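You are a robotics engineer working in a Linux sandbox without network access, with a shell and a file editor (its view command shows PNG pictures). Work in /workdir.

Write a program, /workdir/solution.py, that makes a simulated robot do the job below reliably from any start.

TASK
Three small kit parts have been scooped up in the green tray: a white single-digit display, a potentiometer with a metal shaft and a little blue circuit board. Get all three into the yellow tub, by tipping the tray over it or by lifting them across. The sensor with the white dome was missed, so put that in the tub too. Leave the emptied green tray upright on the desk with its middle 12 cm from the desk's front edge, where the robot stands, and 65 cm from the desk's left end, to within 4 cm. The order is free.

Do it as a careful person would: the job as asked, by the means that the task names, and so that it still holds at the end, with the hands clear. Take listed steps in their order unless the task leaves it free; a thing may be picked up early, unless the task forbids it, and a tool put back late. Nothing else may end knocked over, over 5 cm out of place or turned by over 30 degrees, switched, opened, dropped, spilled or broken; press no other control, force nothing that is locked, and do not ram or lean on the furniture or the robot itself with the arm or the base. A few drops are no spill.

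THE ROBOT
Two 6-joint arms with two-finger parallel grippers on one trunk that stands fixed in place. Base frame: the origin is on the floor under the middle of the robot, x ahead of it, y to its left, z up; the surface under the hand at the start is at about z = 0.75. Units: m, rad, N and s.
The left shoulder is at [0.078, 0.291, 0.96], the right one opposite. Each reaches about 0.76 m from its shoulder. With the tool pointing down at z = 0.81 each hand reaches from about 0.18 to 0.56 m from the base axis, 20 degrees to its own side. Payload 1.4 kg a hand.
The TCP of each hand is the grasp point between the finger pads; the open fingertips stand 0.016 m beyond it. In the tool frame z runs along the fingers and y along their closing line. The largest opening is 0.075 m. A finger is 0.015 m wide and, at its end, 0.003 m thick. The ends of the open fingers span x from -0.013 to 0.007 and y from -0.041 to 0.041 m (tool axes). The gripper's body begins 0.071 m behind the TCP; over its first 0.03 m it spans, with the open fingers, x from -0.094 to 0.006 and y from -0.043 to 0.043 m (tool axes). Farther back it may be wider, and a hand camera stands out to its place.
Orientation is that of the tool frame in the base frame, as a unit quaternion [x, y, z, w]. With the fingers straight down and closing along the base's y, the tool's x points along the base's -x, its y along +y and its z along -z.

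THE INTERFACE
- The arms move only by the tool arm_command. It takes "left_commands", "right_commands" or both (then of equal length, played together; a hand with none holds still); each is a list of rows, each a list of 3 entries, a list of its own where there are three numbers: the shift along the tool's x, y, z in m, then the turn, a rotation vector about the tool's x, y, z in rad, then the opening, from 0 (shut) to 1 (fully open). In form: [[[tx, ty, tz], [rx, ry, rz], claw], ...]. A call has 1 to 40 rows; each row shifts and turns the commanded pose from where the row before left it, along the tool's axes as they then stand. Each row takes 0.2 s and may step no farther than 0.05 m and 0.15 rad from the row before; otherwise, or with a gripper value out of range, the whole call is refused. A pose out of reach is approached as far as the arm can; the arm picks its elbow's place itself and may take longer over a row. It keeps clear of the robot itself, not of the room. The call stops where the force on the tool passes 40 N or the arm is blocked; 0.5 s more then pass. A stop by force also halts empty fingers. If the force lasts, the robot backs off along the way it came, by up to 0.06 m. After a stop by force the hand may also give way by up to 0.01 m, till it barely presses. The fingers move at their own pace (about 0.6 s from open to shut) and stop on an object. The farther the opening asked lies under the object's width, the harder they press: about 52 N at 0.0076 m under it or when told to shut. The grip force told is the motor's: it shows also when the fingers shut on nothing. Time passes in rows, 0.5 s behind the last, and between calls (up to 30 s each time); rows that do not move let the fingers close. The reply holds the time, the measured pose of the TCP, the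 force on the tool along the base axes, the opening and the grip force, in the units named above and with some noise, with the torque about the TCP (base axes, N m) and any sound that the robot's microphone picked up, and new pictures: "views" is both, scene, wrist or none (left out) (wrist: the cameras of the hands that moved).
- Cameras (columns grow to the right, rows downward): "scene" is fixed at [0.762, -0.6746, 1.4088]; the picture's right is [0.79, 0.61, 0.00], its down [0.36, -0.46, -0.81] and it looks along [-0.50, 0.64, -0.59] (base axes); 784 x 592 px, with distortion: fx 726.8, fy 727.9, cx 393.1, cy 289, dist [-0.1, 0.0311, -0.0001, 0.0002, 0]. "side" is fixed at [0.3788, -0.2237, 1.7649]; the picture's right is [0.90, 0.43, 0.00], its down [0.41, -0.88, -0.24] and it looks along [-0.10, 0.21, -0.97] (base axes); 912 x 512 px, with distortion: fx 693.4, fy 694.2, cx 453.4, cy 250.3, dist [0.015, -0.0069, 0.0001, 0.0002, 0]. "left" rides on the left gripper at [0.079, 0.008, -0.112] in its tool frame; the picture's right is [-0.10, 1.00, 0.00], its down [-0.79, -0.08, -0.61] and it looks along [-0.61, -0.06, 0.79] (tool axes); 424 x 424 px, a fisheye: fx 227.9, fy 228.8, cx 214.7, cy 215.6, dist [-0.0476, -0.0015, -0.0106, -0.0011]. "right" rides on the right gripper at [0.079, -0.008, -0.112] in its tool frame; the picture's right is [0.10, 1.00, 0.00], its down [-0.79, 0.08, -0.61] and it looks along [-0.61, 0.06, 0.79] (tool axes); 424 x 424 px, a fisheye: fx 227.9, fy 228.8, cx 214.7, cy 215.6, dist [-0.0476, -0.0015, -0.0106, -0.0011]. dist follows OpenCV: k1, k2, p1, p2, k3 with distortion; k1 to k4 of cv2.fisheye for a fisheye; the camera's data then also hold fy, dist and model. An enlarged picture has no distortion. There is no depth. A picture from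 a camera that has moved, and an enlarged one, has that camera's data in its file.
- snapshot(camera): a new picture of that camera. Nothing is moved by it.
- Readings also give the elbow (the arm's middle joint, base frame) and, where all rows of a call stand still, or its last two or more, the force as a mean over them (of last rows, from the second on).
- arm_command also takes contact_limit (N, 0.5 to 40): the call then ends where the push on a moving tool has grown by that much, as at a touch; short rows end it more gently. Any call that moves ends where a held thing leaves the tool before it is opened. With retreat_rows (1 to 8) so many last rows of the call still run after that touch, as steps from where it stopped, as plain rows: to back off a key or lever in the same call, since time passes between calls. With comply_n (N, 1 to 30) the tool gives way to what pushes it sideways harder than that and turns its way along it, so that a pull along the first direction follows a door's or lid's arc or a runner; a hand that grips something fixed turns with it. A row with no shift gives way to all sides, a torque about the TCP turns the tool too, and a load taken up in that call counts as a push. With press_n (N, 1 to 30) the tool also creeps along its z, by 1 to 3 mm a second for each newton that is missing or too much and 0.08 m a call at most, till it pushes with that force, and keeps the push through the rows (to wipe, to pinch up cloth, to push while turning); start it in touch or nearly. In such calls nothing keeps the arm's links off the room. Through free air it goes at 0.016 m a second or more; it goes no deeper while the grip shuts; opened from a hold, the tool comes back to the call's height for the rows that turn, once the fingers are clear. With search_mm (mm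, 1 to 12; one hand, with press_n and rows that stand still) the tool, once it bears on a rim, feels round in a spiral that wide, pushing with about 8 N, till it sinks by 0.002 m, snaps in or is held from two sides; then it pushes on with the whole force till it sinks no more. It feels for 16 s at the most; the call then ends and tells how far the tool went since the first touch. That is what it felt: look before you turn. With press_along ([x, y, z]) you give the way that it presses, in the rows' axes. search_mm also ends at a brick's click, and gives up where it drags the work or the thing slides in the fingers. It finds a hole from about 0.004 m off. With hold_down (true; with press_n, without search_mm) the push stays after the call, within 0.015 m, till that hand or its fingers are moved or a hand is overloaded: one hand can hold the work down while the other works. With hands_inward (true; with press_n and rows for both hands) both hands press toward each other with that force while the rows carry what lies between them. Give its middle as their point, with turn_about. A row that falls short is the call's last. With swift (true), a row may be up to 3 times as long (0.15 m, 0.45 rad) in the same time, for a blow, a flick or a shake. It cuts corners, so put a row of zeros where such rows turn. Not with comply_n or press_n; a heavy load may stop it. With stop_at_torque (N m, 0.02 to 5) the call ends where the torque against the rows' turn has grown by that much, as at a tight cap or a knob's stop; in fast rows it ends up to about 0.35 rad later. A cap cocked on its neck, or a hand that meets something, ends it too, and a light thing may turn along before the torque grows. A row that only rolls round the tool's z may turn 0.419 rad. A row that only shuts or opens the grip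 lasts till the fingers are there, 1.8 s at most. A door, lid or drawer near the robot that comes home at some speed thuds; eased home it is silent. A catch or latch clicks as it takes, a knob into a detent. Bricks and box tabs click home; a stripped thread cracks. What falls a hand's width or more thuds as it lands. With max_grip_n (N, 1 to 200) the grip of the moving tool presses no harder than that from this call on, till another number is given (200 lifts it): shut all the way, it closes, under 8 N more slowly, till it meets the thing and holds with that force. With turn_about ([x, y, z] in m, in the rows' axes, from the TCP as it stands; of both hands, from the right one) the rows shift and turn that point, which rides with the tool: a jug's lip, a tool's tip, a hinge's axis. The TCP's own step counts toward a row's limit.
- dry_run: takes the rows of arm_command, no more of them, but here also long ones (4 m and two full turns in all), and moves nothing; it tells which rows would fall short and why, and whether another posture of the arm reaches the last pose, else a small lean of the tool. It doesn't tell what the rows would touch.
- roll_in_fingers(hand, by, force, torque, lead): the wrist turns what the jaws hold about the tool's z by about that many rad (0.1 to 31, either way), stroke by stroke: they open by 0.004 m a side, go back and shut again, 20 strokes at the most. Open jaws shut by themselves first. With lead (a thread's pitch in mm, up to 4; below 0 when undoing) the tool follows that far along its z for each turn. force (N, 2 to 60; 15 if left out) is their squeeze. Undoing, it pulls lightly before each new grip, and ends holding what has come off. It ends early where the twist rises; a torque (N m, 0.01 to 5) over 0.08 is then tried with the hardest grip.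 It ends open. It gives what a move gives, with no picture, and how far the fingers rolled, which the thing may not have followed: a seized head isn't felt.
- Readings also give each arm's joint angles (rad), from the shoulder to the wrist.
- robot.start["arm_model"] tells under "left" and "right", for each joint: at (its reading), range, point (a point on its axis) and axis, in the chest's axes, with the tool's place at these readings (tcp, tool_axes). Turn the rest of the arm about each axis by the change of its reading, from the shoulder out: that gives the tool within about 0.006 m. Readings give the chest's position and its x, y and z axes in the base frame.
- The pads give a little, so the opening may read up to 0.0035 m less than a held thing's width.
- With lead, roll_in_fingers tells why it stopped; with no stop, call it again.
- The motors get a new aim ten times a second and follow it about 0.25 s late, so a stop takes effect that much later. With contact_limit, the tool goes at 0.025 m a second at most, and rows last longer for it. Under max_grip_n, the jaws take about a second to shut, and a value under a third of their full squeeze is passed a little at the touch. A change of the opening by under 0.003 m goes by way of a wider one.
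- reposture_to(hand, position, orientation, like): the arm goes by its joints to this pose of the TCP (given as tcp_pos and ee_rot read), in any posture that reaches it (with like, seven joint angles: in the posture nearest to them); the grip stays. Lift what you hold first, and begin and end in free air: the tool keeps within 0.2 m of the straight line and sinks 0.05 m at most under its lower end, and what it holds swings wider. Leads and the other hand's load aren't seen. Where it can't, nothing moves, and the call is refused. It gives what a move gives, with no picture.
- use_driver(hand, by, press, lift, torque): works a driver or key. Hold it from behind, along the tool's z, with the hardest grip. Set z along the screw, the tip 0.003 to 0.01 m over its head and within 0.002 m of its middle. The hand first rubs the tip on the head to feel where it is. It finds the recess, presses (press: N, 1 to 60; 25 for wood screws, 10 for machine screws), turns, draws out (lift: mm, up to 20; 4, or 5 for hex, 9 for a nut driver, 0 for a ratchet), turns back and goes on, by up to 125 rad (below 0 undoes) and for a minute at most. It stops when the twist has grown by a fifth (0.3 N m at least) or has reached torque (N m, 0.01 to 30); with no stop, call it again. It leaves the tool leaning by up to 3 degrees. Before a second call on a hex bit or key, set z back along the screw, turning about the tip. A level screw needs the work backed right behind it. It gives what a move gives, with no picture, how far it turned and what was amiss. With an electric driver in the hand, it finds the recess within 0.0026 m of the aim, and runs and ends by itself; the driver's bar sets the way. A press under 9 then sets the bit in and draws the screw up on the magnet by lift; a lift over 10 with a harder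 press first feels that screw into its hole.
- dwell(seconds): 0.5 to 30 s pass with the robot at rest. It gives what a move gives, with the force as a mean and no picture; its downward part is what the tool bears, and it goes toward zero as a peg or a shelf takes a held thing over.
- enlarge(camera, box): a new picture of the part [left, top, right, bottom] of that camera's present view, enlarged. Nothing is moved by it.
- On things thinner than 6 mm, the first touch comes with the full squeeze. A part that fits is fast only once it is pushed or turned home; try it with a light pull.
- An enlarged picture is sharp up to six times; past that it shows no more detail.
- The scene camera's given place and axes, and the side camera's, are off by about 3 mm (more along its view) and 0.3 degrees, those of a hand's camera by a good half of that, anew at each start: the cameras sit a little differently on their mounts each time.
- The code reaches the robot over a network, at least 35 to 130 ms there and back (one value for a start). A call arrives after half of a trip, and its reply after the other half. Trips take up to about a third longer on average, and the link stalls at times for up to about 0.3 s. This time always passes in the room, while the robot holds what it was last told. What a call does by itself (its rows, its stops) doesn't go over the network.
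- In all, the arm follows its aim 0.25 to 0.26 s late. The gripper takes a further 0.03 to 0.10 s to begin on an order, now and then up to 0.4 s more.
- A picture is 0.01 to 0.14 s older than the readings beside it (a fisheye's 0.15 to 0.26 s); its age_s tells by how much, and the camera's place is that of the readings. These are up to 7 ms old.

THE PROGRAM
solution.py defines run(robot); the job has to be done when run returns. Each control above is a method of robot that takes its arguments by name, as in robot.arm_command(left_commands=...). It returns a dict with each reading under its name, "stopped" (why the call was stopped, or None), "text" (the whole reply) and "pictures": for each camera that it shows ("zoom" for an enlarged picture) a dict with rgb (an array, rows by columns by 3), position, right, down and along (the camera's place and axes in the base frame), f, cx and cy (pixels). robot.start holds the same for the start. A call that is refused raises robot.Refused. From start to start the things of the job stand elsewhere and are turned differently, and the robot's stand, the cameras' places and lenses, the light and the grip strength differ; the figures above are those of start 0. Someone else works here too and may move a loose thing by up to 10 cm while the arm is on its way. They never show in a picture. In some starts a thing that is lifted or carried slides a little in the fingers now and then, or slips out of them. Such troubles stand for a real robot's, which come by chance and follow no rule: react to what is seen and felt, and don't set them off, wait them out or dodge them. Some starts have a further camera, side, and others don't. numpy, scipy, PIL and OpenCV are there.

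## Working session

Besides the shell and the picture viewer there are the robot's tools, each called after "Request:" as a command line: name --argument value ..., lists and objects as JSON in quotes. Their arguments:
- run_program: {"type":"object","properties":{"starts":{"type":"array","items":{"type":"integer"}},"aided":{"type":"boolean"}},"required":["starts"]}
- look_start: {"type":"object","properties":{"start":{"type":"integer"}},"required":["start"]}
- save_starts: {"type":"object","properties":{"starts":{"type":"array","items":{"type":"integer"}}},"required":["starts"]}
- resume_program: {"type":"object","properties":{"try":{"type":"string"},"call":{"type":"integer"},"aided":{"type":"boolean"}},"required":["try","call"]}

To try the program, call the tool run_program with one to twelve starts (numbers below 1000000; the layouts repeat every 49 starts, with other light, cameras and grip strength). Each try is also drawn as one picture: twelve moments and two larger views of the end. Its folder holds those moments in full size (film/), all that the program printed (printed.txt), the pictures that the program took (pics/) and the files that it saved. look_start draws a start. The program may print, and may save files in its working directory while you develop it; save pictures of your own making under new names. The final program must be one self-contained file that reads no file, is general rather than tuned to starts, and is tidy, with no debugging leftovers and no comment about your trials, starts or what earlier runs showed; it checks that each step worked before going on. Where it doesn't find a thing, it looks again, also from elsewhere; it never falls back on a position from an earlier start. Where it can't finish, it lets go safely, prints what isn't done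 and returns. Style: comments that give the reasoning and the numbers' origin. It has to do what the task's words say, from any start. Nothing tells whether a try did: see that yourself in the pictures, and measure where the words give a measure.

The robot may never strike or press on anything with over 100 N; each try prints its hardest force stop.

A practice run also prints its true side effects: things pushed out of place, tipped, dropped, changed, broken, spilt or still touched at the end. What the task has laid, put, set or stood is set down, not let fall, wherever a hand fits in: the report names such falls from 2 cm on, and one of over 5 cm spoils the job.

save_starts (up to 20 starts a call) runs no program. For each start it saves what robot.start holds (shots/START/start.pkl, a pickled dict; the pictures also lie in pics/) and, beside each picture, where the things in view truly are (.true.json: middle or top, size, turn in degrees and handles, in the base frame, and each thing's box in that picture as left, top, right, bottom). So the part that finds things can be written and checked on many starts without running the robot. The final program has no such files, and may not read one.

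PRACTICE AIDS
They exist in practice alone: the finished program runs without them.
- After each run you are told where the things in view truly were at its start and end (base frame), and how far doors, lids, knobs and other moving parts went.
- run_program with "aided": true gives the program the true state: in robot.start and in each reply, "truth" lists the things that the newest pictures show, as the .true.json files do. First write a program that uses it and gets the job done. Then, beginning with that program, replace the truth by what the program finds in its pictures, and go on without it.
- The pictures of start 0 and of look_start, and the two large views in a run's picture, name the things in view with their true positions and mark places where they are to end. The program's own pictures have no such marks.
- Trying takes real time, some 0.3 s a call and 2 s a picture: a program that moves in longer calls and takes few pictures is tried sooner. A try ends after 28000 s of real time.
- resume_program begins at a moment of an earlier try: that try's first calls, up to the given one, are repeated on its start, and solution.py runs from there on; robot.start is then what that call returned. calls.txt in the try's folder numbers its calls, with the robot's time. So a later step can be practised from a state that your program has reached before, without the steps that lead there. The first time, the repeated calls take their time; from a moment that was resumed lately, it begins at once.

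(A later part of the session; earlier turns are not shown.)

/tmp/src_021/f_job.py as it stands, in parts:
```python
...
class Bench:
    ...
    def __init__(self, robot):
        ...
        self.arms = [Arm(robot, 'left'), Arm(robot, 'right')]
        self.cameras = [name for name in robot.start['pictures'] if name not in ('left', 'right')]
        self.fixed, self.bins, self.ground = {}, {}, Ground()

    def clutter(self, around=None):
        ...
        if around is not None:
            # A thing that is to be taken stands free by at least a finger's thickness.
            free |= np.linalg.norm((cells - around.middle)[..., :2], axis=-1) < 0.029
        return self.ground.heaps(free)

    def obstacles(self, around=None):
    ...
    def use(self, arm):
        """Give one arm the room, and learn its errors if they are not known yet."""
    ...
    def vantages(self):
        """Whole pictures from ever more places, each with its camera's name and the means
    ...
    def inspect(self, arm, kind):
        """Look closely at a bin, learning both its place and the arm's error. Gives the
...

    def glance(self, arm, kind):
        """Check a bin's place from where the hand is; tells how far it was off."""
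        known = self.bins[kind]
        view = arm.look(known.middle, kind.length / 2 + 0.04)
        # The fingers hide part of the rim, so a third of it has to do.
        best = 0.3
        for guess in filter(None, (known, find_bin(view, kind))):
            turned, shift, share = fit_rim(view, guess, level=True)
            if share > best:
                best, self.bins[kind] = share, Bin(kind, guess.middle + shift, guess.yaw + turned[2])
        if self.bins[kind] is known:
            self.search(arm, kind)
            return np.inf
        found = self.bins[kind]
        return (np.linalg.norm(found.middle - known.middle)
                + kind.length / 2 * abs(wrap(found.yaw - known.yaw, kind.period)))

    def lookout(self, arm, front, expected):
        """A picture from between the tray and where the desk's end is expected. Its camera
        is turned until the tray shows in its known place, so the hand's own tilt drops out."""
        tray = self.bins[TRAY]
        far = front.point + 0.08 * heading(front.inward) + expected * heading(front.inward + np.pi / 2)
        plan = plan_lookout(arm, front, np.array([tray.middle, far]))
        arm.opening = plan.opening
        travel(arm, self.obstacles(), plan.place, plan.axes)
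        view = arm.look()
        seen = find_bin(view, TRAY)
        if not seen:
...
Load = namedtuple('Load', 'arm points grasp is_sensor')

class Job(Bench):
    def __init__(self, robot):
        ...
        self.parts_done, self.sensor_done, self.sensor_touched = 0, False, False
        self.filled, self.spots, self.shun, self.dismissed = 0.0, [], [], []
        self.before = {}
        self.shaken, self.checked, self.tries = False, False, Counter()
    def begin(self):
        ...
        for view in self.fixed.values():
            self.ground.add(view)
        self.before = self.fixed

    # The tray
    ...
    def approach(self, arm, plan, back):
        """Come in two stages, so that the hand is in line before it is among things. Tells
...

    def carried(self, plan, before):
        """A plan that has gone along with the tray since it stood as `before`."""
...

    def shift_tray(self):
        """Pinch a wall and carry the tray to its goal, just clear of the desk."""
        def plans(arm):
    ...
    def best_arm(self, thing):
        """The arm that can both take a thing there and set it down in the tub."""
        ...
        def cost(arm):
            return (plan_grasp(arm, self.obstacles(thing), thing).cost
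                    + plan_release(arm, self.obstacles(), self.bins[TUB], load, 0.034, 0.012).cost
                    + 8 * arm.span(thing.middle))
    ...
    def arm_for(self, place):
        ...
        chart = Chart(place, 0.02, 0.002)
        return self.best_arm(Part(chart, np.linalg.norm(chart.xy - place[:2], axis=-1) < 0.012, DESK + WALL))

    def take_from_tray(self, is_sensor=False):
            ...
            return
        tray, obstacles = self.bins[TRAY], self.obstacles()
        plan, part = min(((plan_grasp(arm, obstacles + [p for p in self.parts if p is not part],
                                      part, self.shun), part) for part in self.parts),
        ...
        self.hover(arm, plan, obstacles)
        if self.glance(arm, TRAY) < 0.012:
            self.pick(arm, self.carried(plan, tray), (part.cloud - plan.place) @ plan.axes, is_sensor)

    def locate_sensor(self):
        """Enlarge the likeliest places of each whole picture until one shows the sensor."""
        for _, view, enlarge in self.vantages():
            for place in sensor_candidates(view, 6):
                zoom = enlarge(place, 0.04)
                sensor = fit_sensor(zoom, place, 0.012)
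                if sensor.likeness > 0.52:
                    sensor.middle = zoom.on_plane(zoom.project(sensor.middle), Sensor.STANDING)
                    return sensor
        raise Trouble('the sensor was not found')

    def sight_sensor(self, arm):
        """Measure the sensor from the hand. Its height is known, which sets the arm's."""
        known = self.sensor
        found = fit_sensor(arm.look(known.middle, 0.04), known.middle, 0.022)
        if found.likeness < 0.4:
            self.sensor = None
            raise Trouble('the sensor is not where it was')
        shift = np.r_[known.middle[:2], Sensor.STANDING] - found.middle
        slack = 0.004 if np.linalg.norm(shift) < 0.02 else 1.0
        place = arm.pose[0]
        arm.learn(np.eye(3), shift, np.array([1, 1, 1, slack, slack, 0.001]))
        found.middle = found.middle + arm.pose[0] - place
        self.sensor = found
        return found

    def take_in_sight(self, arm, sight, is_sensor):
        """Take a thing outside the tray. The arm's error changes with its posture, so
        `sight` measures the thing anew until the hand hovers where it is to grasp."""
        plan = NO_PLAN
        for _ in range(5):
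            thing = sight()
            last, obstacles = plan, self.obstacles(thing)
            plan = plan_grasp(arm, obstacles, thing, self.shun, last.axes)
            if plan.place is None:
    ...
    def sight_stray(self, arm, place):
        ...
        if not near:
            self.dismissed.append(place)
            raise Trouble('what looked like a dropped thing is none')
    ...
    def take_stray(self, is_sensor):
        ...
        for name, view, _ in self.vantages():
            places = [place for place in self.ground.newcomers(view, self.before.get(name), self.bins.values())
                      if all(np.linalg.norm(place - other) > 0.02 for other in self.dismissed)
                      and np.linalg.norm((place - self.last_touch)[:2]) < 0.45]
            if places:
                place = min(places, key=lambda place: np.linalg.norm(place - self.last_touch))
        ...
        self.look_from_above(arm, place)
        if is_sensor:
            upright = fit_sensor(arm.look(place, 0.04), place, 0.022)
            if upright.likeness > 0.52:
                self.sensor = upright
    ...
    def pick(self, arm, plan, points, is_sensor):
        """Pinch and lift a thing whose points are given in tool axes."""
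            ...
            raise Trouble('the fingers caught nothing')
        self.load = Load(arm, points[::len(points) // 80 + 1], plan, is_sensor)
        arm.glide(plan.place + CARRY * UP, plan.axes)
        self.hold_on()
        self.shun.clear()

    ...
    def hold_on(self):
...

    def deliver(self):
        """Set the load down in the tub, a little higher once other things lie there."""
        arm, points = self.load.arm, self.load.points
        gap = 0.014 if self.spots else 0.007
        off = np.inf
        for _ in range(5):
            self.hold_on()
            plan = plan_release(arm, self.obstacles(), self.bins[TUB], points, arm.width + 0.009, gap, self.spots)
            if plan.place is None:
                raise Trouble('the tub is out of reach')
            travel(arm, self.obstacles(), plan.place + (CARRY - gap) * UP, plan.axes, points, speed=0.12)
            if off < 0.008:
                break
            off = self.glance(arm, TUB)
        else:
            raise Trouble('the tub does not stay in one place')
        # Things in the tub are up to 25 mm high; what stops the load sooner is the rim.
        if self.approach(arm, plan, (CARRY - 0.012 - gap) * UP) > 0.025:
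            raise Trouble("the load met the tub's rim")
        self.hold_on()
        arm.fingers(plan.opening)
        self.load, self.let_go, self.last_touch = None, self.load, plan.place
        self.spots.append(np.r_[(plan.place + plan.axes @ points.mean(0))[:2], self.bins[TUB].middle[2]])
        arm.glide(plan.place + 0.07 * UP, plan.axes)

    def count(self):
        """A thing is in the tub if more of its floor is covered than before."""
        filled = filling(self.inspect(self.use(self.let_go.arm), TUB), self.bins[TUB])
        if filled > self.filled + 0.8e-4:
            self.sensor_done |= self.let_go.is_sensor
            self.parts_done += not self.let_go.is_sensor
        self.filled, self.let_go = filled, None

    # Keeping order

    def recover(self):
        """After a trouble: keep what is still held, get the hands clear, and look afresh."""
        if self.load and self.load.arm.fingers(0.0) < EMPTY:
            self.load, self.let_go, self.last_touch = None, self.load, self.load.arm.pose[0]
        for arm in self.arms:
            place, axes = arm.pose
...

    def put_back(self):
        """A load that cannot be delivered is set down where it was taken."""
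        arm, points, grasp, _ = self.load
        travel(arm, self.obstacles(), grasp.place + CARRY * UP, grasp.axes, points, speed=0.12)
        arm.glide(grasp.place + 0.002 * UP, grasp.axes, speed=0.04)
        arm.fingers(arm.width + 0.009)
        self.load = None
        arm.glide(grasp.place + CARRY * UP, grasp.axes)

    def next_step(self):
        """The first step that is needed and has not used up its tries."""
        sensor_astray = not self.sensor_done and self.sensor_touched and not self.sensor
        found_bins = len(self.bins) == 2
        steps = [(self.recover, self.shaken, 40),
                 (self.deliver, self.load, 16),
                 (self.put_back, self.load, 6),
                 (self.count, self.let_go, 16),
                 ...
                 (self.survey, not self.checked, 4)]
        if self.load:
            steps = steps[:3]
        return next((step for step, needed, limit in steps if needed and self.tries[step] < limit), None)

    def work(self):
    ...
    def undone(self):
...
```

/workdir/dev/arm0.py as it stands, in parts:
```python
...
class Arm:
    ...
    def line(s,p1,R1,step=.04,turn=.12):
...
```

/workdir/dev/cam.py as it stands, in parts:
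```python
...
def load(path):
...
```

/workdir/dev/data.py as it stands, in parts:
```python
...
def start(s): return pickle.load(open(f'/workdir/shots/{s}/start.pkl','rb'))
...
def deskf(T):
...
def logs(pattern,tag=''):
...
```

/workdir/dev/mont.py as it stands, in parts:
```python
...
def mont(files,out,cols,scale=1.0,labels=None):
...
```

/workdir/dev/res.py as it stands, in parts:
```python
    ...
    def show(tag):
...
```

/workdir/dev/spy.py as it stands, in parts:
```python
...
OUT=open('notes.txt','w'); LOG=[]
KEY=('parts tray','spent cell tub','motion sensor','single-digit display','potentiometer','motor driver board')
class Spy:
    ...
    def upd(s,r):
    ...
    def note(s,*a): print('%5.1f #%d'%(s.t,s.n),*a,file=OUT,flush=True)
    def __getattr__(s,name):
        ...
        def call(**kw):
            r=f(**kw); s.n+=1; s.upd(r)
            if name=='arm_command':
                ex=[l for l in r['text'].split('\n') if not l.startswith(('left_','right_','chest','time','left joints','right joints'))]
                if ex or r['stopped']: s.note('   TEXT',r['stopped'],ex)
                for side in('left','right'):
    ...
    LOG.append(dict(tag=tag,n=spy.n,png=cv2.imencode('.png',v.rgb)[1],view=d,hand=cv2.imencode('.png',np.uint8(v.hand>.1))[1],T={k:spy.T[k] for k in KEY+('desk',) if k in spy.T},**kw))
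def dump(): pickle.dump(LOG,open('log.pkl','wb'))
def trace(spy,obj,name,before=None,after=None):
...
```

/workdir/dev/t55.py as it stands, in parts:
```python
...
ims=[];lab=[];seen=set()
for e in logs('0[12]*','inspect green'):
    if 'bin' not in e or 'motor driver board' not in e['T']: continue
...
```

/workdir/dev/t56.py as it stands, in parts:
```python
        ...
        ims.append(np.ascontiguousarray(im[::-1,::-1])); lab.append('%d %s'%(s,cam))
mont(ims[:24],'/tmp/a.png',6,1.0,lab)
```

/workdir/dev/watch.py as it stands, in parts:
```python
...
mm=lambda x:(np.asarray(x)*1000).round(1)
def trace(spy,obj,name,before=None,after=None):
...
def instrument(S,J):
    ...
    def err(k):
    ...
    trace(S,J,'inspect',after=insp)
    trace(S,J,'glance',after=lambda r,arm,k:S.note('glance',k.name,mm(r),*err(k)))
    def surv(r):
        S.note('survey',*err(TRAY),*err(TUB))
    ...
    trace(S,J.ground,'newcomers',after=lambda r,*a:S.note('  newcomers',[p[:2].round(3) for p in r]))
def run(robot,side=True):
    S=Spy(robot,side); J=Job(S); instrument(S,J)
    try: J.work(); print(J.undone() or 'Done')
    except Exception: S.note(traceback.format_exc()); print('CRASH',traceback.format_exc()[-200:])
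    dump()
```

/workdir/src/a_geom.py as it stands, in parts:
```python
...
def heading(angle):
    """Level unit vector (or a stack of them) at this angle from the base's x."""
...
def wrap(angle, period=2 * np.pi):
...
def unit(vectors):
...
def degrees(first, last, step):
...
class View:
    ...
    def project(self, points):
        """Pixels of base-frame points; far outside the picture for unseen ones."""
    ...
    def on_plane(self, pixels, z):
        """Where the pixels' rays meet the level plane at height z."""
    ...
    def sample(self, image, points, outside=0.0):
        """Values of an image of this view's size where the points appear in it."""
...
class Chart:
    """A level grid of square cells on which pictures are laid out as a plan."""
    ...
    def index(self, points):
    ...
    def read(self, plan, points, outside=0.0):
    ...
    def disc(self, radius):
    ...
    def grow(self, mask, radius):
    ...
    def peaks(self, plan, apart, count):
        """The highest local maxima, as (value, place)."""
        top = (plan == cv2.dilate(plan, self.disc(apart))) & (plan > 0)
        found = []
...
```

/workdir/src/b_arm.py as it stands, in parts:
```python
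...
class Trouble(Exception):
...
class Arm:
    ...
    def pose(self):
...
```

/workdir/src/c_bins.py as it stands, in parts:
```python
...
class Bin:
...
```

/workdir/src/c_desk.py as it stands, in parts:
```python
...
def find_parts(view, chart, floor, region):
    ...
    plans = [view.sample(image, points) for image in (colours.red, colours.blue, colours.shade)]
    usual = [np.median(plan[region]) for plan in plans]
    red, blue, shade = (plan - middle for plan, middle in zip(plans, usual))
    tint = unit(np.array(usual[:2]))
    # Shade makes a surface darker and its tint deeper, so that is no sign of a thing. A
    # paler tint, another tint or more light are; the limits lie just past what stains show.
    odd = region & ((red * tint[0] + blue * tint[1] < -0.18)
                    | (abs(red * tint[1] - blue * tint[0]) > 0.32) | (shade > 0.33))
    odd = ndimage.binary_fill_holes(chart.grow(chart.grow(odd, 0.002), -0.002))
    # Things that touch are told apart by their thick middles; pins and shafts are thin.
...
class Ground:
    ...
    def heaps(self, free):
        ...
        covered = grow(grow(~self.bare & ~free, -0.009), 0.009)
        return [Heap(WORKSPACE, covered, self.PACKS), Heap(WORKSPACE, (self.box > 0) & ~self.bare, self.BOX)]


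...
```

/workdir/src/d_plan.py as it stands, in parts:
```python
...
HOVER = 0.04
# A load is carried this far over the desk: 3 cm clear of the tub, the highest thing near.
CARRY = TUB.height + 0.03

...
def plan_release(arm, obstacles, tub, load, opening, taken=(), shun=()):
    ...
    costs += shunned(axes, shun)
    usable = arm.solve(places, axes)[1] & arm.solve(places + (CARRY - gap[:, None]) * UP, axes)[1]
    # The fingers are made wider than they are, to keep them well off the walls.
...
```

```bash
cd /workdir/src; python - <<'E'
def sub(f,a,b):
    s=open(f).read(); assert s.count(a)==1,(f,a,s.count(a)); open(f,'w').write(s.replace(a,b))
def between(f,a,b,new):
    s=open(f).read(); i=s.index(a); j=s.index(b,i); open(f,'w').write(s[:i]+new+s[j:])
sub('c_desk.py','''        return [Heap(WORKSPACE, covered, self.PACKS), Heap(WORKSPACE, (self.box > 0) & ~self.bare, self.BOX)]''',
'''        return [Heap(WORKSPACE, covered, self.PACKS),
                Heap(WORKSPACE, grow(self.box, 0.003) & ~self.bare, self.BOX)]''')
sub('d_plan.py','''arm.solve(places + (CARRY - gap[:, None]) * UP, axes)[1]''','''arm.solve(places + CARRY * UP, axes)[1]''')
sub('d_plan.py','''# A load is carried this far over the desk: 3 cm clear of the tub, the highest thing near.
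CARRY = TUB.height + 0.03''','''# A load is lifted this far: 2 cm clear of the tub, the highest thing near.
CARRY = TUB.height + 0.02''')
f='f_job.py'
sub(f,'''            # A thing that is to be taken stands free by at least a finger's thickness.
            free |= np.linalg.norm((cells - around.middle)[..., :2], axis=-1) < 0.029''',
'''            # The fingers have to go down to the mat round a thing that is to be taken.
            free |= np.linalg.norm((cells - around.middle)[..., :2], axis=-1) < 0.035''')
sub(f,'''        self.cameras = [name for name in robot.start['pictures'] if name not in ('left', 'right')]
        self.fixed, self.bins, self.ground = {}, {}, Ground()
''','''        pictures = robot.start['pictures']
        # The camera that looks down most steeply comes first.
        self.cameras = sorted(set(pictures) - {'left', 'right'}, key=lambda name: pictures[name]['along'][2])
        self.fixed, self.bins, self.ground = {}, {}, Ground()
        self.unseen = False
''')
between(f,'    def glance(','    def lookout(','''    def glance(self, arm, kind):
        """A bin as it shows from where the hand is, or None."""
        known = self.bins[kind]
        view = arm.look(known.middle, kind.length / 2 + 0.04)
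        # Fingers and beam hide much of the rim, so a fifth has to do at the known place.
        for guess, enough in ((known, 0.2), (find_bin(view, kind), 0.4)):
            turned, shift, share = fit_rim(view, guess, level=True) if guess else (0, 0, 0)
            if share > enough:
                return Bin(kind, guess.middle + shift, guess.yaw + turned[2])
        return None

    def confirm(self, arm, kind, plan):
        """Check that a bin has not been moved while the hand came. Gives the plan, moved
        along by what small difference there is, or None if the bin needs a new look."""
        known, found = self.bins[kind], self.glance(arm, kind)
        # If that new look has just been had, the rim cannot be seen from here at all.
        hidden, self.unseen = self.unseen, not found
        if not found:
            return plan if hidden else None
        self.bins[kind] = found
        twist = wrap(found.yaw - known.yaw, kind.period)
        if np.linalg.norm(found.middle - known.middle) + kind.length / 2 * abs(twist) > 0.012:
            return None
        turn = rot(twist * UP)
        return plan._replace(place=found.middle + turn @ (plan.place - known.middle), axes=turn @ plan.axes)

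''')
sub(f,'''            self.ground.add(view)
        self.before = self.fixed''','''            self.ground.add(view)
            self.ground.add_box(view)
        self.before = self.fixed''')
between(f,'    def carried(','    def shift_tray','')
sub(f,'''        tray = self.bins[TRAY]
        if self.glance(arm, TRAY) > 0.012:
            return
        pinch, tray = self.carried(pinch, tray), self.bins[TRAY]
''','''        pinch, tray = self.confirm(arm, TRAY, pinch), self.bins[TRAY]
        if not pinch:
            return
''')
sub(f,'''self.bins[TUB], load, 0.034, 0.012).cost''','''self.bins[TUB], load, 0.034).cost''')
sub(f,'''        return self.best_arm(Part(chart, np.linalg.norm(chart.xy - place[:2], axis=-1) < 0.012, DESK + WALL))''',
'''        disc = np.linalg.norm(chart.xy - place[:2], axis=-1) < 0.012
        return self.best_arm(Part(chart, disc, DESK + WALL, np.float32(disc)))''')
sub(f,'''        tray, obstacles = self.bins[TRAY], self.obstacles()
        plan, part''','''        obstacles = self.obstacles()
        plan, part''')
sub(f,'''        if self.glance(arm, TRAY) < 0.012:
            self.pick(arm, self.carried(plan, tray), (part.cloud - plan.place) @ plan.axes, is_sensor)
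''','''        if checked := self.confirm(arm, TRAY, plan):
            self.pick(arm, checked, (part.cloud - plan.place) @ plan.axes, is_sensor)
''')
between(f,'    def locate_sensor','    def take_in_sight','''    def locate_sensor(self):
        """Enlarge the likeliest places of each whole picture until one may be the sensor.
        From afar it scores 0.5 to 0.8 and other things up to 0.5, so a hand must make sure."""
        for _, view, enlarge in self.vantages():
            best = None
            for place in apart(sensor_candidates(view, 6), self.not_sensor):
                zoom = enlarge(place, 0.04)
                sensor = fit_sensor(zoom, place, 0.012)
                if sensor.likeness > (best.likeness if best else 0.42):
                    best, sensor.middle = sensor, zoom.on_plane(zoom.project(sensor.middle), Sensor.STANDING)
                if sensor.likeness > 0.58:
                    break
            if best:
                return best
        self.not_sensor.clear()
        raise Trouble('the sensor was not found')

    def sight_sensor(self, arm):
        """Measure the sensor from the hand. Its height is known, which sets the arm's."""
        known = self.sensor
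        found = fit_sensor(arm.look(known.middle, 0.04), known.middle, 0.022)
        if found.likeness < 0.47:
            self.sensor = None
            self.not_sensor.append(known.middle)
            raise Trouble('the sensor is not where it seemed to be')
        shift = np.r_[known.middle[:2], Sensor.STANDING] - found.middle
        slack = 0.004 if np.linalg.norm(shift) < 0.02 else 1.0
        place = arm.pose[0]
        arm.learn(np.eye(3), shift, np.array([1, 1, 1, slack, slack, 0.001]))
        found.middle = found.middle + arm.pose[0] - place
        self.sensor = found
        return found

''')
sub(f,'''            places = [place for place in self.ground.newcomers(view, self.before.get(name), self.bins.values())
                      if all(np.linalg.norm(place - other) > 0.02 for other in self.dismissed)
                      and np.linalg.norm((place - self.last_touch)[:2]) < 0.45]
''','''            places = self.ground.newcomers(view, self.before.get(name), self.bins.values())
            places = [place for place in apart(places, self.not_stray)
                      if np.linalg.norm((place - self.last_touch)[:2]) < 0.45]
''')
sub(f,'self.dismissed.append(place)','self.not_stray.append(place)')
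sub(f,'''        self.filled, self.spots, self.shun, self.dismissed = 0.0, [], [], []
''','''        self.filled, self.spots, self.shun = 0.0, [], []
        self.not_sensor, self.not_stray = [], []
''')
sub(f,'''class Job(Bench):''','''def apart(places, others):
    return [place for place in places if all(np.linalg.norm(place - other) > 0.02 for other in others)]


class Job(Bench):''')
sub(f,'''        if is_sensor:
            self.sensor, self.sensor_touched = None, True
''','''        self.sensor_touched |= is_sensor
''')
sub(f,'''        arm.glide(plan.place + CARRY * UP, plan.axes)
        self.hold_on()
''','''        # Drawing back a little first takes the thing out from under any rim beside it.
        away = plan.place + 0.01 * (UP - plan.axes[:, 2])
        arm.glide(away, plan.axes)
        arm.glide(np.r_[away[:2], plan.place[2] + CARRY], plan.axes)
        self.hold_on()
''')
between(f,'    def deliver(','    # Keeping order','''    def deliver(self):
        """Set the load down on the tub's floor, or on what lies there."""
        arm, points = self.load.arm, self.load.points
        for attempt in range(4):
            self.hold_on()
            if attempt:
                self.inspect(arm, TUB)
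            plan = plan_release(arm, self.obstacles(), self.bins[TUB], points, arm.width + 0.009,
                                self.spots, self.shun)
            if plan.place is None:
                raise Trouble('the tub is out of reach')
            self.shun.append(plan.axes[:, 1])
            travel(arm, self.obstacles(), plan.place + CARRY * UP, plan.axes, points, speed=0.12)
            if plan := self.confirm(arm, TUB, plan):
                break
        else:
            raise Trouble('the tub does not stay in one place')
        self.hold_on()
        # Things in the tub are up to 25 mm high; what stops the load sooner is the rim.
        if self.approach(arm, plan, TUB.height * UP) > 0.025:
            raise Trouble("the load met the tub's rim")
        self.hold_on()
        arm.fingers(plan.opening)
        self.spots.append(np.r_[(plan.place + plan.axes @ points.mean(0))[:2], self.bins[TUB].middle[2]])
        self.load, self.let_go, self.last_touch = None, self.load, arm.pose[0]
        self.shun.clear()
        arm.glide(plan.place + CARRY * UP, plan.axes)

    def count(self):
        """A thing is in the tub if it left the fingers between its walls, or else if more
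        of its floor is covered than before; a thing covers 1 to 7 cm^2."""
        filled = filling(self.inspect(self.use(self.let_go.arm), TUB), self.bins[TUB])
        tub = self.bins[TUB]
        within = tub.outside(self.last_touch) < -0.008 and self.last_touch[2] < tub.middle[2] + 0.005
        if within or filled > self.filled + 1.5e-4:
            self.sensor_done |= self.let_go.is_sensor
            self.parts_done += not self.let_go.is_sensor
        self.filled, self.let_go = filled, None

''')
between(f,'    def put_back(','    def next_step','''    def put_back(self):
        """A load that cannot be delivered is set down, if possible where it was taken."""
        arm, points, grasp, _ = self.load
        with suppress(Trouble):
            travel(arm, self.obstacles(), grasp.place + CARRY * UP, grasp.axes, points, speed=0.12)
        place, axes = arm.pose
        with suppress(Trouble):
            arm.glide(np.r_[place[:2], grasp.place[2] + 0.002], axes, speed=0.04)
        arm.fingers(arm.width + 0.009)
        self.load, self.shaken = None, True

''')
sub(f,'''        steps = [(self.recover, self.shaken, 40),
                 (self.deliver, self.load, 16),
                 (self.put_back, self.load, 6),''','''        steps = [(self.recover, self.shaken, 50),
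                 (self.deliver, self.load, 10),
                 (self.put_back, self.load, np.inf),''')
sub(f,'''        if self.load:
            steps = steps[:3]
''','''        if self.tries[self.put_back]:
            steps = [step for step in steps if step[0] not in self.takers]
''')
E
grep -n "takers" -B22 -A8 f_job.py | head -5
```

```text
523-            arm.glide(np.r_[place[:2], grasp.place[2] + 0.002], axes, speed=0.04)
524-        arm.fingers(arm.width + 0.009)
525-        self.load, self.shaken = None, True
526-
527-    def next_step(self):
```

```bash
cd /workdir/src; python - <<'E'
def sub(f,a,b):
    s=open(f).read(); assert s.count(a)==1,(f,a,s.count(a)); open(f,'w').write(s.replace(a,b))
f='f_job.py'
sub(f,'''        if self.tries[self.put_back]:
            steps = [step for step in steps if step[0] not in self.takers]
''','')
sub(f,'''(self.deliver, self.load, 10),
                 (self.put_back, self.load, np.inf),''','''(self.deliver, self.load, 3),
                 (self.put_back, self.load, 30),''')
sub(f,'''        self.load = Load(arm, points[::len(points) // 80 + 1], plan, is_sensor)
''','''        self.load = Load(arm, points[::len(points) // 80 + 1], plan, is_sensor)
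        self.tries[self.deliver] = 0
''')
sub(f,'''        self.load, self.shaken = None, True
''','''        self.load, self.shaken = None, True
        self.carrier = next(other for other in self.arms if other is not arm)
''')
E
cd ../dev; python - <<'E'
def sub(f,a,b):
    s=open(f).read(); assert s.count(a)==1,(f,a,s.count(a)); open(f,'w').write(s.replace(a,b))
sub('watch.py','''    trace(S,J,'glance',after=lambda r,arm,k:S.note('glance',k.name,mm(r),*err(k)))
''','''    trace(S,J,'glance',after=lambda r,arm,k:S.note('glance',k.name,r and (mm((r.middle-J.bins[k].middle)[:2]),np.degrees(wrap(r.yaw-J.bins[k].yaw,k.period)).round(1)),*err(k)))
''')
sub('watch.py','''def run(robot,side=True):
    S=Spy(robot,side); J=Job(S); instrument(S,J)
    try: J.work(); print(J.undone() or 'Done')
''','''class Enough(Exception): pass
def run(robot,side=True,troubles=5):
    S=Spy(robot,side); J=Job(S); instrument(S,J)
    def stop():
        if J.tries[J.recover]>troubles or S.t>800: raise Enough
    trace(S,J,'next_step',before=stop)
    try: J.work(); print(J.undone() or 'Done')
    except Enough: print('ENOUGH')
''')
sub('watch.py','''    dump()''','''    S.note('END',*[(k[:6],(S.T[k]['c']).round(3)) for k in KEY if k in S.T]); dump()''')
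sub('spy.py','''                if ex or r['stopped']''','''                ex+=[l for l in r['text'].split('\\n') if 'out of reach' in l and l not in ex]
                if ex or r['stopped']''')
sub('spy.py','''            r=f(**kw); s.n+=1; s.upd(r)
''','''            r=f(**kw); s.n+=1; s.upd(r); CALLS.append((s.n,name,kw,{k:v for k,v in r.items() if k not in('pictures','truth')}))
''')
sub('spy.py',"LOG=[]","LOG=[]; CALLS=[]")
sub('spy.py',"def dump(): pickle.dump(LOG,open('log.pkl','wb'))","def dump(): pickle.dump(LOG,open('log.pkl','wb')); pickle.dump(CALLS,open('calls.pkl','wb'))")
E
cat > t58.py <<'E'
from data import *
from f_job import *
ims=[];lab=[];seen={}
for e in logs('0[12]*','inspect green'):
    if 'bin' not in e or 'motor driver board' not in e['T']: continue
    key=e['run'][4:]
    v=e['v']; b=Bin(TRAY,*e['bin']); parts=parts_in_tray(v,b)
    if len(parts) in (0,2) or (key,len(parts)) in seen: continue
    seen[key,len(parts)]=1
    ch=Chart((0,0),np.array([0.028,0.066]),0.00035); y=b.yaw+np.pi/2
    pts=ch.at(.758)@rot(UP*y).T+np.r_[b.middle[:2],0]
    im=np.stack([v.sample(v.rgb[...,k].astype(np.float32),pts) for k in (2,1,0)],-1); im=np.ascontiguousarray(np.clip(im*110/np.median(im[...,1]),0,255).astype(np.uint8))
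    px=lambda p: tuple(np.int32(ch.index((p-np.r_[b.middle[:2],0])@rot(UP*y))[::-1]).tolist())
    for p in parts:
        for a in (0,np.pi/2): cv2.line(im,px(p.core-.012*heading(p.yaw+a)),px(p.core+.012*heading(p.yaw+a)),(0,0,255),1)
    ims.append(im); lab.append(e['run'])
print(len(ims)); mont(ims[:24],'/tmp/a.png',4,1.0,lab)
E
python t58.py
```

```text
18
```

View /tmp/a.png

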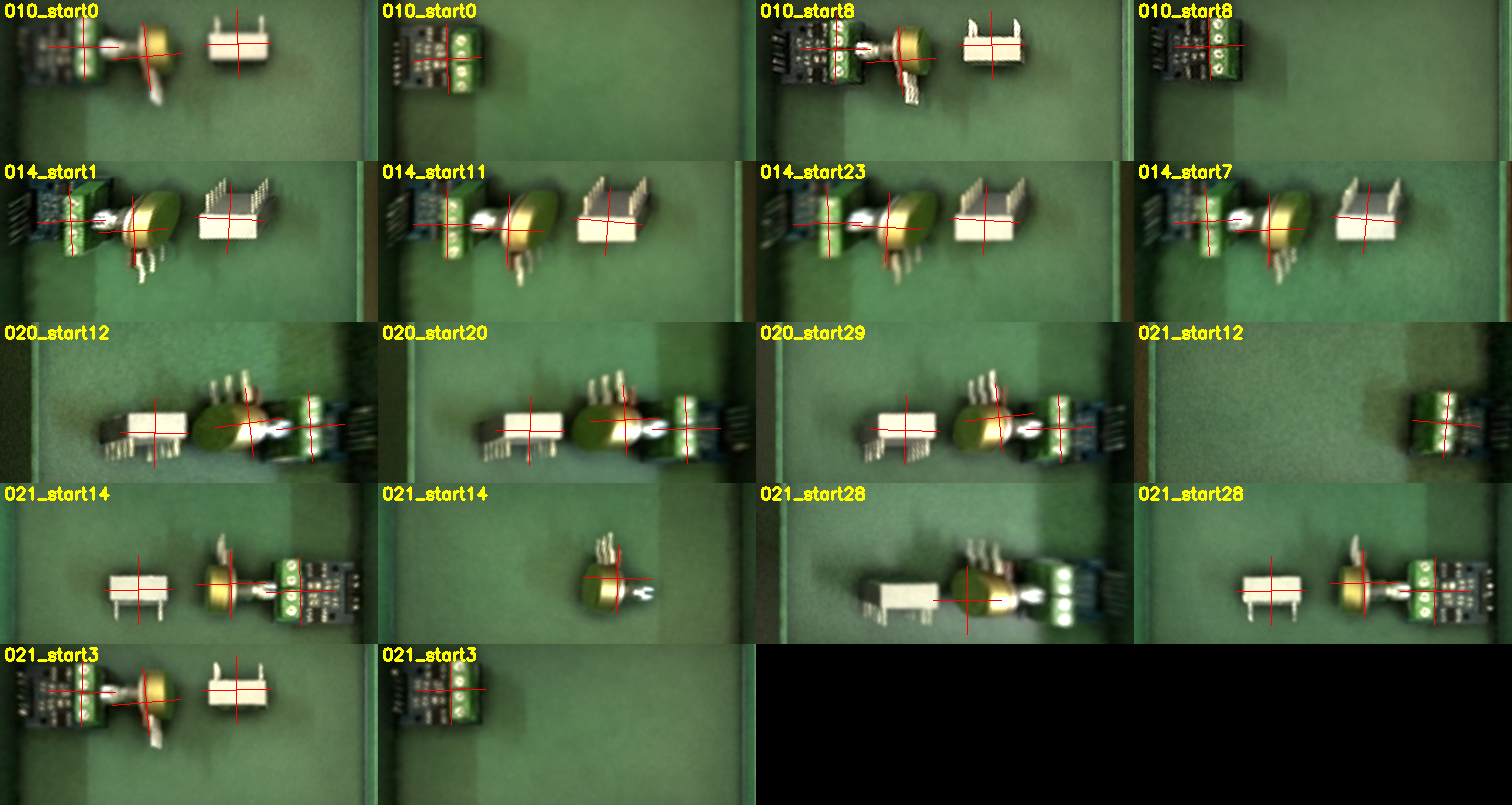

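```bash
cd /workdir/src; python - <<'E'
def sub(f,a,b):
    s=open(f).read(); assert s.count(a)==1,(f,a,s.count(a)); open(f,'w').write(s.replace(a,b))
sub('c_desk.py','''    # Shade makes a surface darker and its tint deeper, so that is no sign of a thing. A
    # paler tint, another tint or more light are; the limits lie just past what stains show.
    odd = region & ((red * tint[0] + blue * tint[1] < -0.18)
                    | (abs(red * tint[1] - blue * tint[0]) > 0.32) | (shade > 0.33))
''','''
    def past_sheen(plan):
        """What is left of a rise without the patches that are wider than any of the things."""
        level = cv2.erode(np.float32(np.where(region, plan, 9)), chart.disc(0.017))
        return plan - cv2.dilate(np.maximum(level, 0) * chart.grow(region, -0.005), chart.disc(0.022))

    paler, shade = past_sheen(-red * tint[0] - blue * tint[1]), past_sheen(shade)
    # Shade makes a surface darker and its tint deeper, so that is no sign of a thing. A
    # paler tint, another tint or more light are; the limits lie just past what stains show.
    odd = region & ((paler > 0.18) | (abs(red * tint[1] - blue * tint[0]) > 0.32) | (shade > 0.33))
''')
E
cd ../dev; cat > t59.py <<'E'
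from data import *
from f_job import *
ims=[];lab=[];n=0
for e in logs(sys.argv[1],'inspect green'):
    if 'bin' not in e or 'motor driver board' not in e['T']: continue
    v=e['v']; b=Bin(TRAY,*e['bin']); parts=parts_in_tray(v,b); n+=1
    T=e['T']; tt=Bin(TRAY,T['parts tray']['c'],np.radians(T['parts tray']['yaw']))
    k=sum(tt.outside(T[x]['c'])<0 for x in ('motor driver board','potentiometer','single-digit display','motion sensor') if x in T)
    if k==len(parts) and all(p.area<7e-4 for p in parts): continue
    ch=Chart((0,0),np.array([0.048,0.068]),0.0004); y=b.yaw+np.pi/2
    pts=ch.at(.758)@rot(UP*y).T+np.r_[b.middle[:2],0]
    im=np.stack([v.sample(v.rgb[...,k].astype(np.float32),pts) for k in (2,1,0)],-1); im=np.ascontiguousarray(np.clip(im*110/np.median(im[...,1]),0,255).astype(np.uint8))
    for p in parts:
        m=p.chart.read(p.level,pts,1)<0; im[m&~ch.grow(m,-0.0005)]=(0,0,255)
    ims.append(im); lab.append(e['run']+' #%d %d/%d'%(e['n'],len(parts),k))
print(n,len(ims)); ims and mont(ims[:12],'/tmp/a.png',4,1.0,lab)
E
python t59.py '0[12]*'
```

```text
98 6
```

View /tmp/a.png

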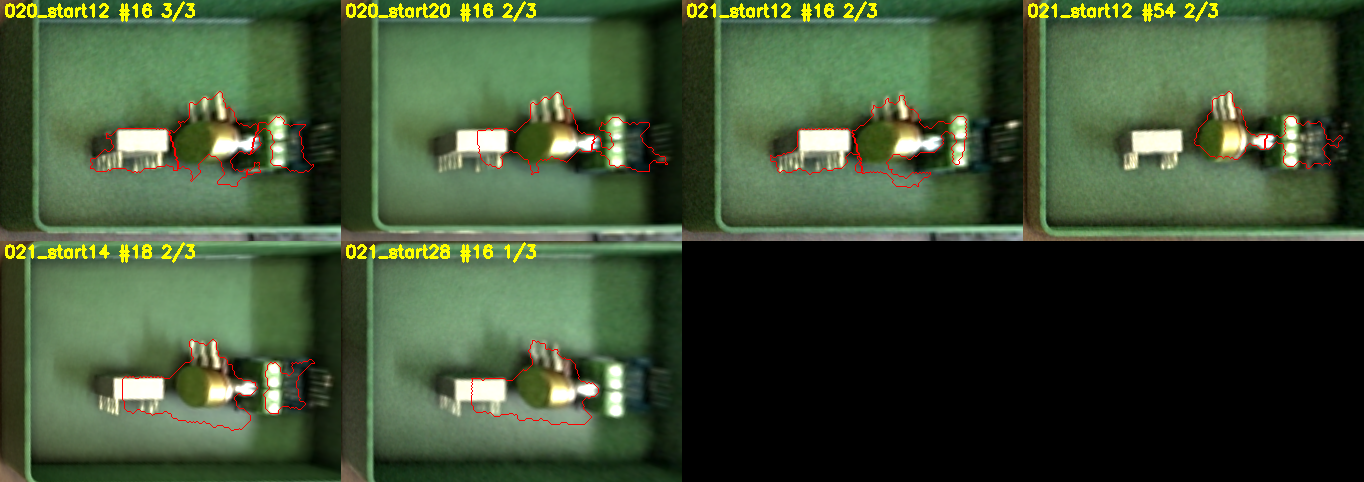

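```bash
cd /workdir/src; python - <<'E'
def sub(f,a,b):
    s=open(f).read(); assert s.count(a)==1,(f,a,s.count(a)); open(f,'w').write(s.replace(a,b))
def between(f,a,b,new):
    s=open(f).read(); i=s.index(a); j=s.index(b,i); open(f,'w').write(s[:i]+new+s[j:])
between('c_desk.py','''    usual = [np.median(plan[region])''','''    odd = ndimage.binary_fill_holes(''','''    # Sheen and shadow change the surface from place to place, so each cell is compared with
    # the smooth cells round it; at a thing's edges the light changes by over 12 % a millimetre.
    busy = region & (ndimage.gaussian_gradient_magnitude(plans[2], 0.7) > 0.12)
    smooth = region & ~ndimage.binary_fill_holes(chart.grow(chart.grow(busy, 0.005), -0.003))
    weight = ndimage.gaussian_filter(np.float32(smooth), 6) + 1e-3
    usual = [np.median(plan[region]) for plan in plans]
    red, blue, shade = (plan - middle - ndimage.gaussian_filter((plan - middle) * smooth, 6) / weight
                        for plan, middle in zip(plans, usual))
    tint = unit(np.array(usual[:2]))
    # Shade makes a surface darker and its tint deeper, so that is no sign of a thing. A
    # paler tint, another tint or more light are; the limits lie just past what stains show.
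    odd = region & ((red * tint[0] + blue * tint[1] < -0.18)
                    | (abs(red * tint[1] - blue * tint[0]) > 0.32) | (shade > 0.33))
''')
sub('a_geom.py','''cv2.dilate(plan, self.disc(apart))''','''cv2.dilate(plan, self.disc(apart / 2))''')
E
cd ../dev; python t59.py '0[12]*'
```

```text
98 2
```

View /tmp/a.png

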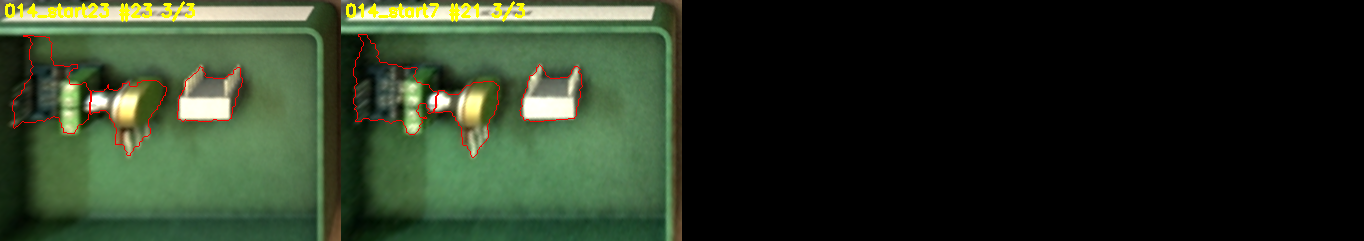

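```bash
cd /workdir/src; python - <<'E'
def between(f,a,b,new):
    s=open(f).read(); i=s.index(a); j=s.index(b,i); open(f,'w').write(s[:i]+new+s[j:])
between('c_desk.py','''    # Sheen and shadow change''','''    odd = ndimage.binary_fill_holes(chart.grow(chart.grow(odd''','''    usual = [np.median(plan[region]) for plan in plans]
    red, blue, shade = (plan - middle for plan, middle in zip(plans, usual))
    tint = unit(np.array(usual[:2]))
    # At a thing's edges the light changes by over 12 % a millimetre; a sheen has no edges.
    busy = region & (ndimage.gaussian_gradient_magnitude(shade, 0.7) > 0.12)
    smooth = np.float32(region & ~ndimage.binary_fill_holes(chart.grow(chart.grow(busy, 0.005), -0.003)))

    def past_sheen(plan):
        sheen = ndimage.gaussian_filter(plan * smooth, 6) / (ndimage.gaussian_filter(smooth, 6) + 1e-3)
        return plan - np.maximum(sheen, 0)

    # Shade makes a surface darker and its tint deeper, so that is no sign of a thing. A
    # paler tint, another tint or more light are; the limits lie just past what stains show.
    odd = region & ((past_sheen(-red * tint[0] - blue * tint[1]) > 0.18) | (past_sheen(shade) > 0.33)
                    | (abs(red * tint[1] - blue * tint[0]) > 0.32))
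''')
E
cd ../dev; python t59.py '0[12]*'; python t55.py
```

```text
98 0
12
```

View /tmp/a.png

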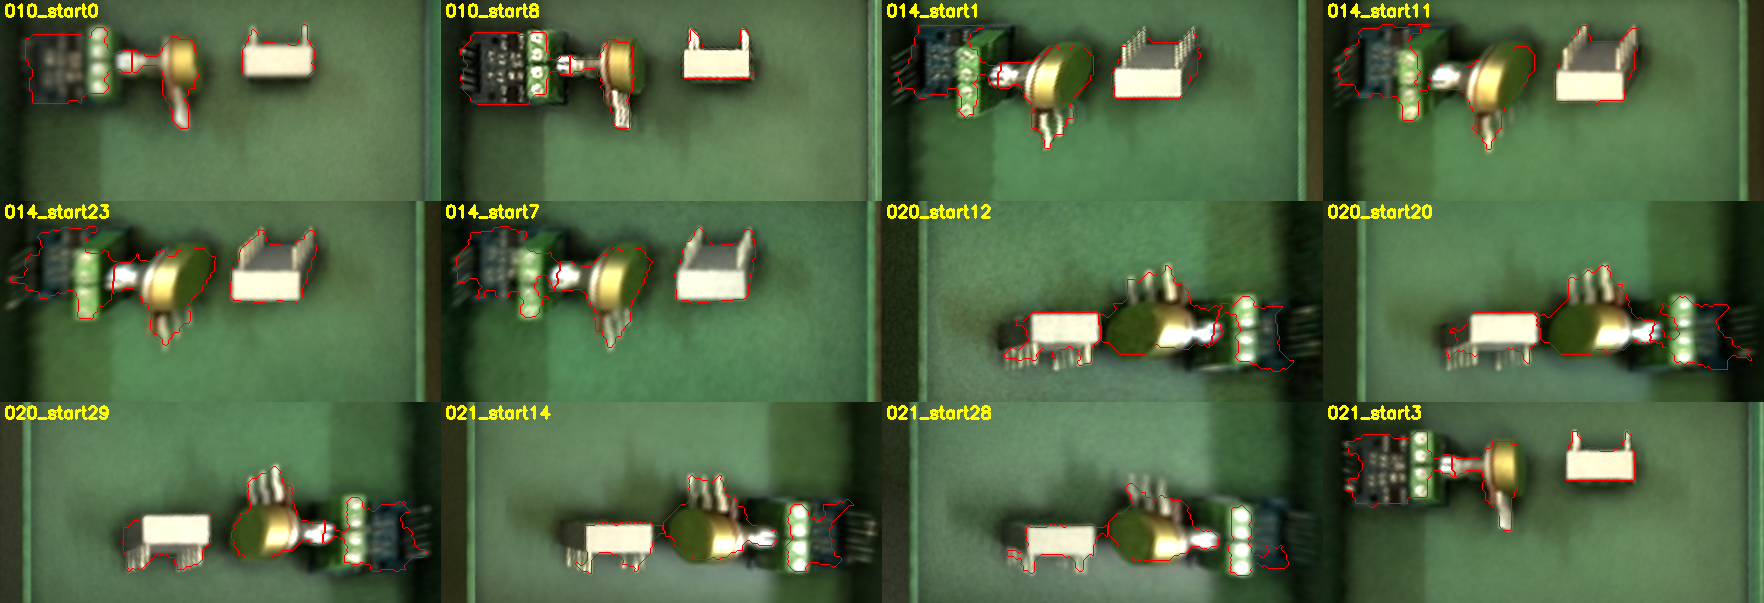

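```bash
cd /workdir/dev; cat > t60.py <<'E'
from data import *
from f_job import *
import warnings; warnings.simplefilter('ignore')
ims=[];lab=[]
for e in logs(sys.argv[1],'lookout'):
    v=e['v']; T=e['T']
    if 'desk' not in T: continue
    f=deskf(T); y0=np.radians(T['desk']['yaw']+90); R=rot(UP*y0)
    tr=T['parts tray']['c']; seen=find_bin(v,TRAY)
    if not seen: continue
    a,sh,share=fit_rim(v,seen,True)
    front=Edge(y0,f(.16,.11),1); end=find_end(v,front)
    print(e['run'],'eye',((v.position-f(.16,.11))@R).round(2),'tray rough',((seen.middle-tr)@R*1000)[:2].round(),'rim',((seen.middle+sh-tr)@R*1000)[:2].round(),'%.2f'%share,'end err',end and round((end-.64)*1000))
    ch=Chart((.24,.7),np.array([.12,.12]),.0008); pts=f(ch.xy[...,0],ch.xy[...,1])
    im=np.stack([v.sample(v.rgb[...,k].astype(np.float32),pts) for k in (2,1,0)],-1).astype(np.uint8)
    im[::4,int(ch.index([0,.75])[1])]=(0,0,255); im[int(ch.index([.16,0])[0]),::4]=(0,0,255)
    if end: im[::4,int(ch.index([0,.11+end])[1])]=(0,255,0)
    ims.append(np.ascontiguousarray(im[::-1,::-1])); lab.append(e['run'])
mont(ims[:15],'/tmp/a.png',5,1.0,lab)
E
python t60.py '02[01]*'
```

```text
021_start12 eye [-0.36  0.02  0.38] tray rough [2. 1.] rim [2. 1.] 0.00 end err -22
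021_start12 eye [-0.28  0.03  0.38] tray rough [3. 2.] rim [3. 2.] 0.00 end err -10
021_start14 eye [-0.24  0.27  0.38] tray rough [-2.  4.] rim [-2.  4.] 0.00 end err -7
021_start14 eye [-0.17  0.2   0.38] tray rough [2. 4.] rim [2. 4.] 0.00 end err -4
021_start28 eye [-0.22  0.08  0.38] tray rough [-2.  2.] rim [-2.  2.] 0.00 end err -22
021_start28 eye [-0.12  0.21  0.37] tray rough [-1.  3.] rim [-1.  3.] 0.00 end err -16
021_start3 eye [-0.07  0.33  0.38] tray rough [-4.  7.] rim [-4.  7.] 0.00 end err -1
021_start3 eye [-0.08  0.24  0.38] tray rough [-3.  7.] rim [-3.  7.] 0.00 end err -1
```

View /tmp/a.png

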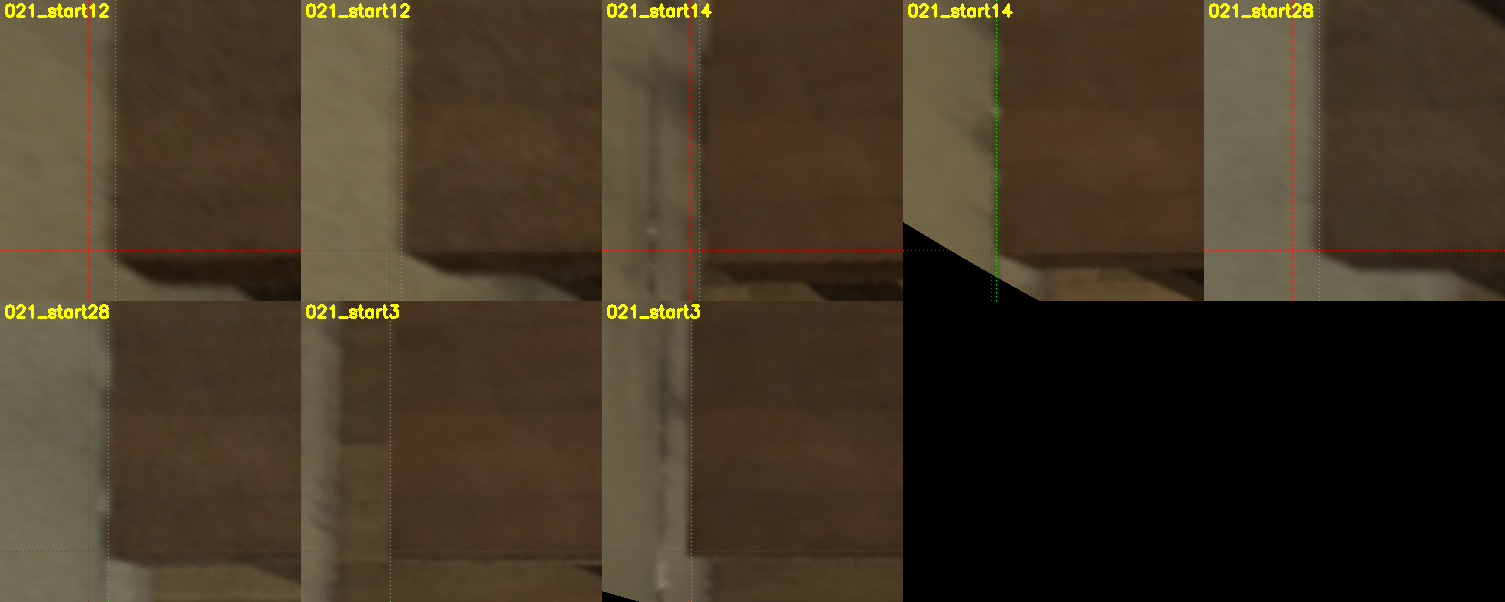

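```bash
cd /workdir; cat > solution.py <<'E'
import sys; sys.path.insert(0,'/workdir/dev')
import watch
def run(robot): watch.run(robot,False,4)
E
cd dev; python -c "import watch"; python -m pyflakes ../src/*.py 2>/dev/null | grep -v "may be undefined\|unable to detect" | head
```

```text
(no output)
```

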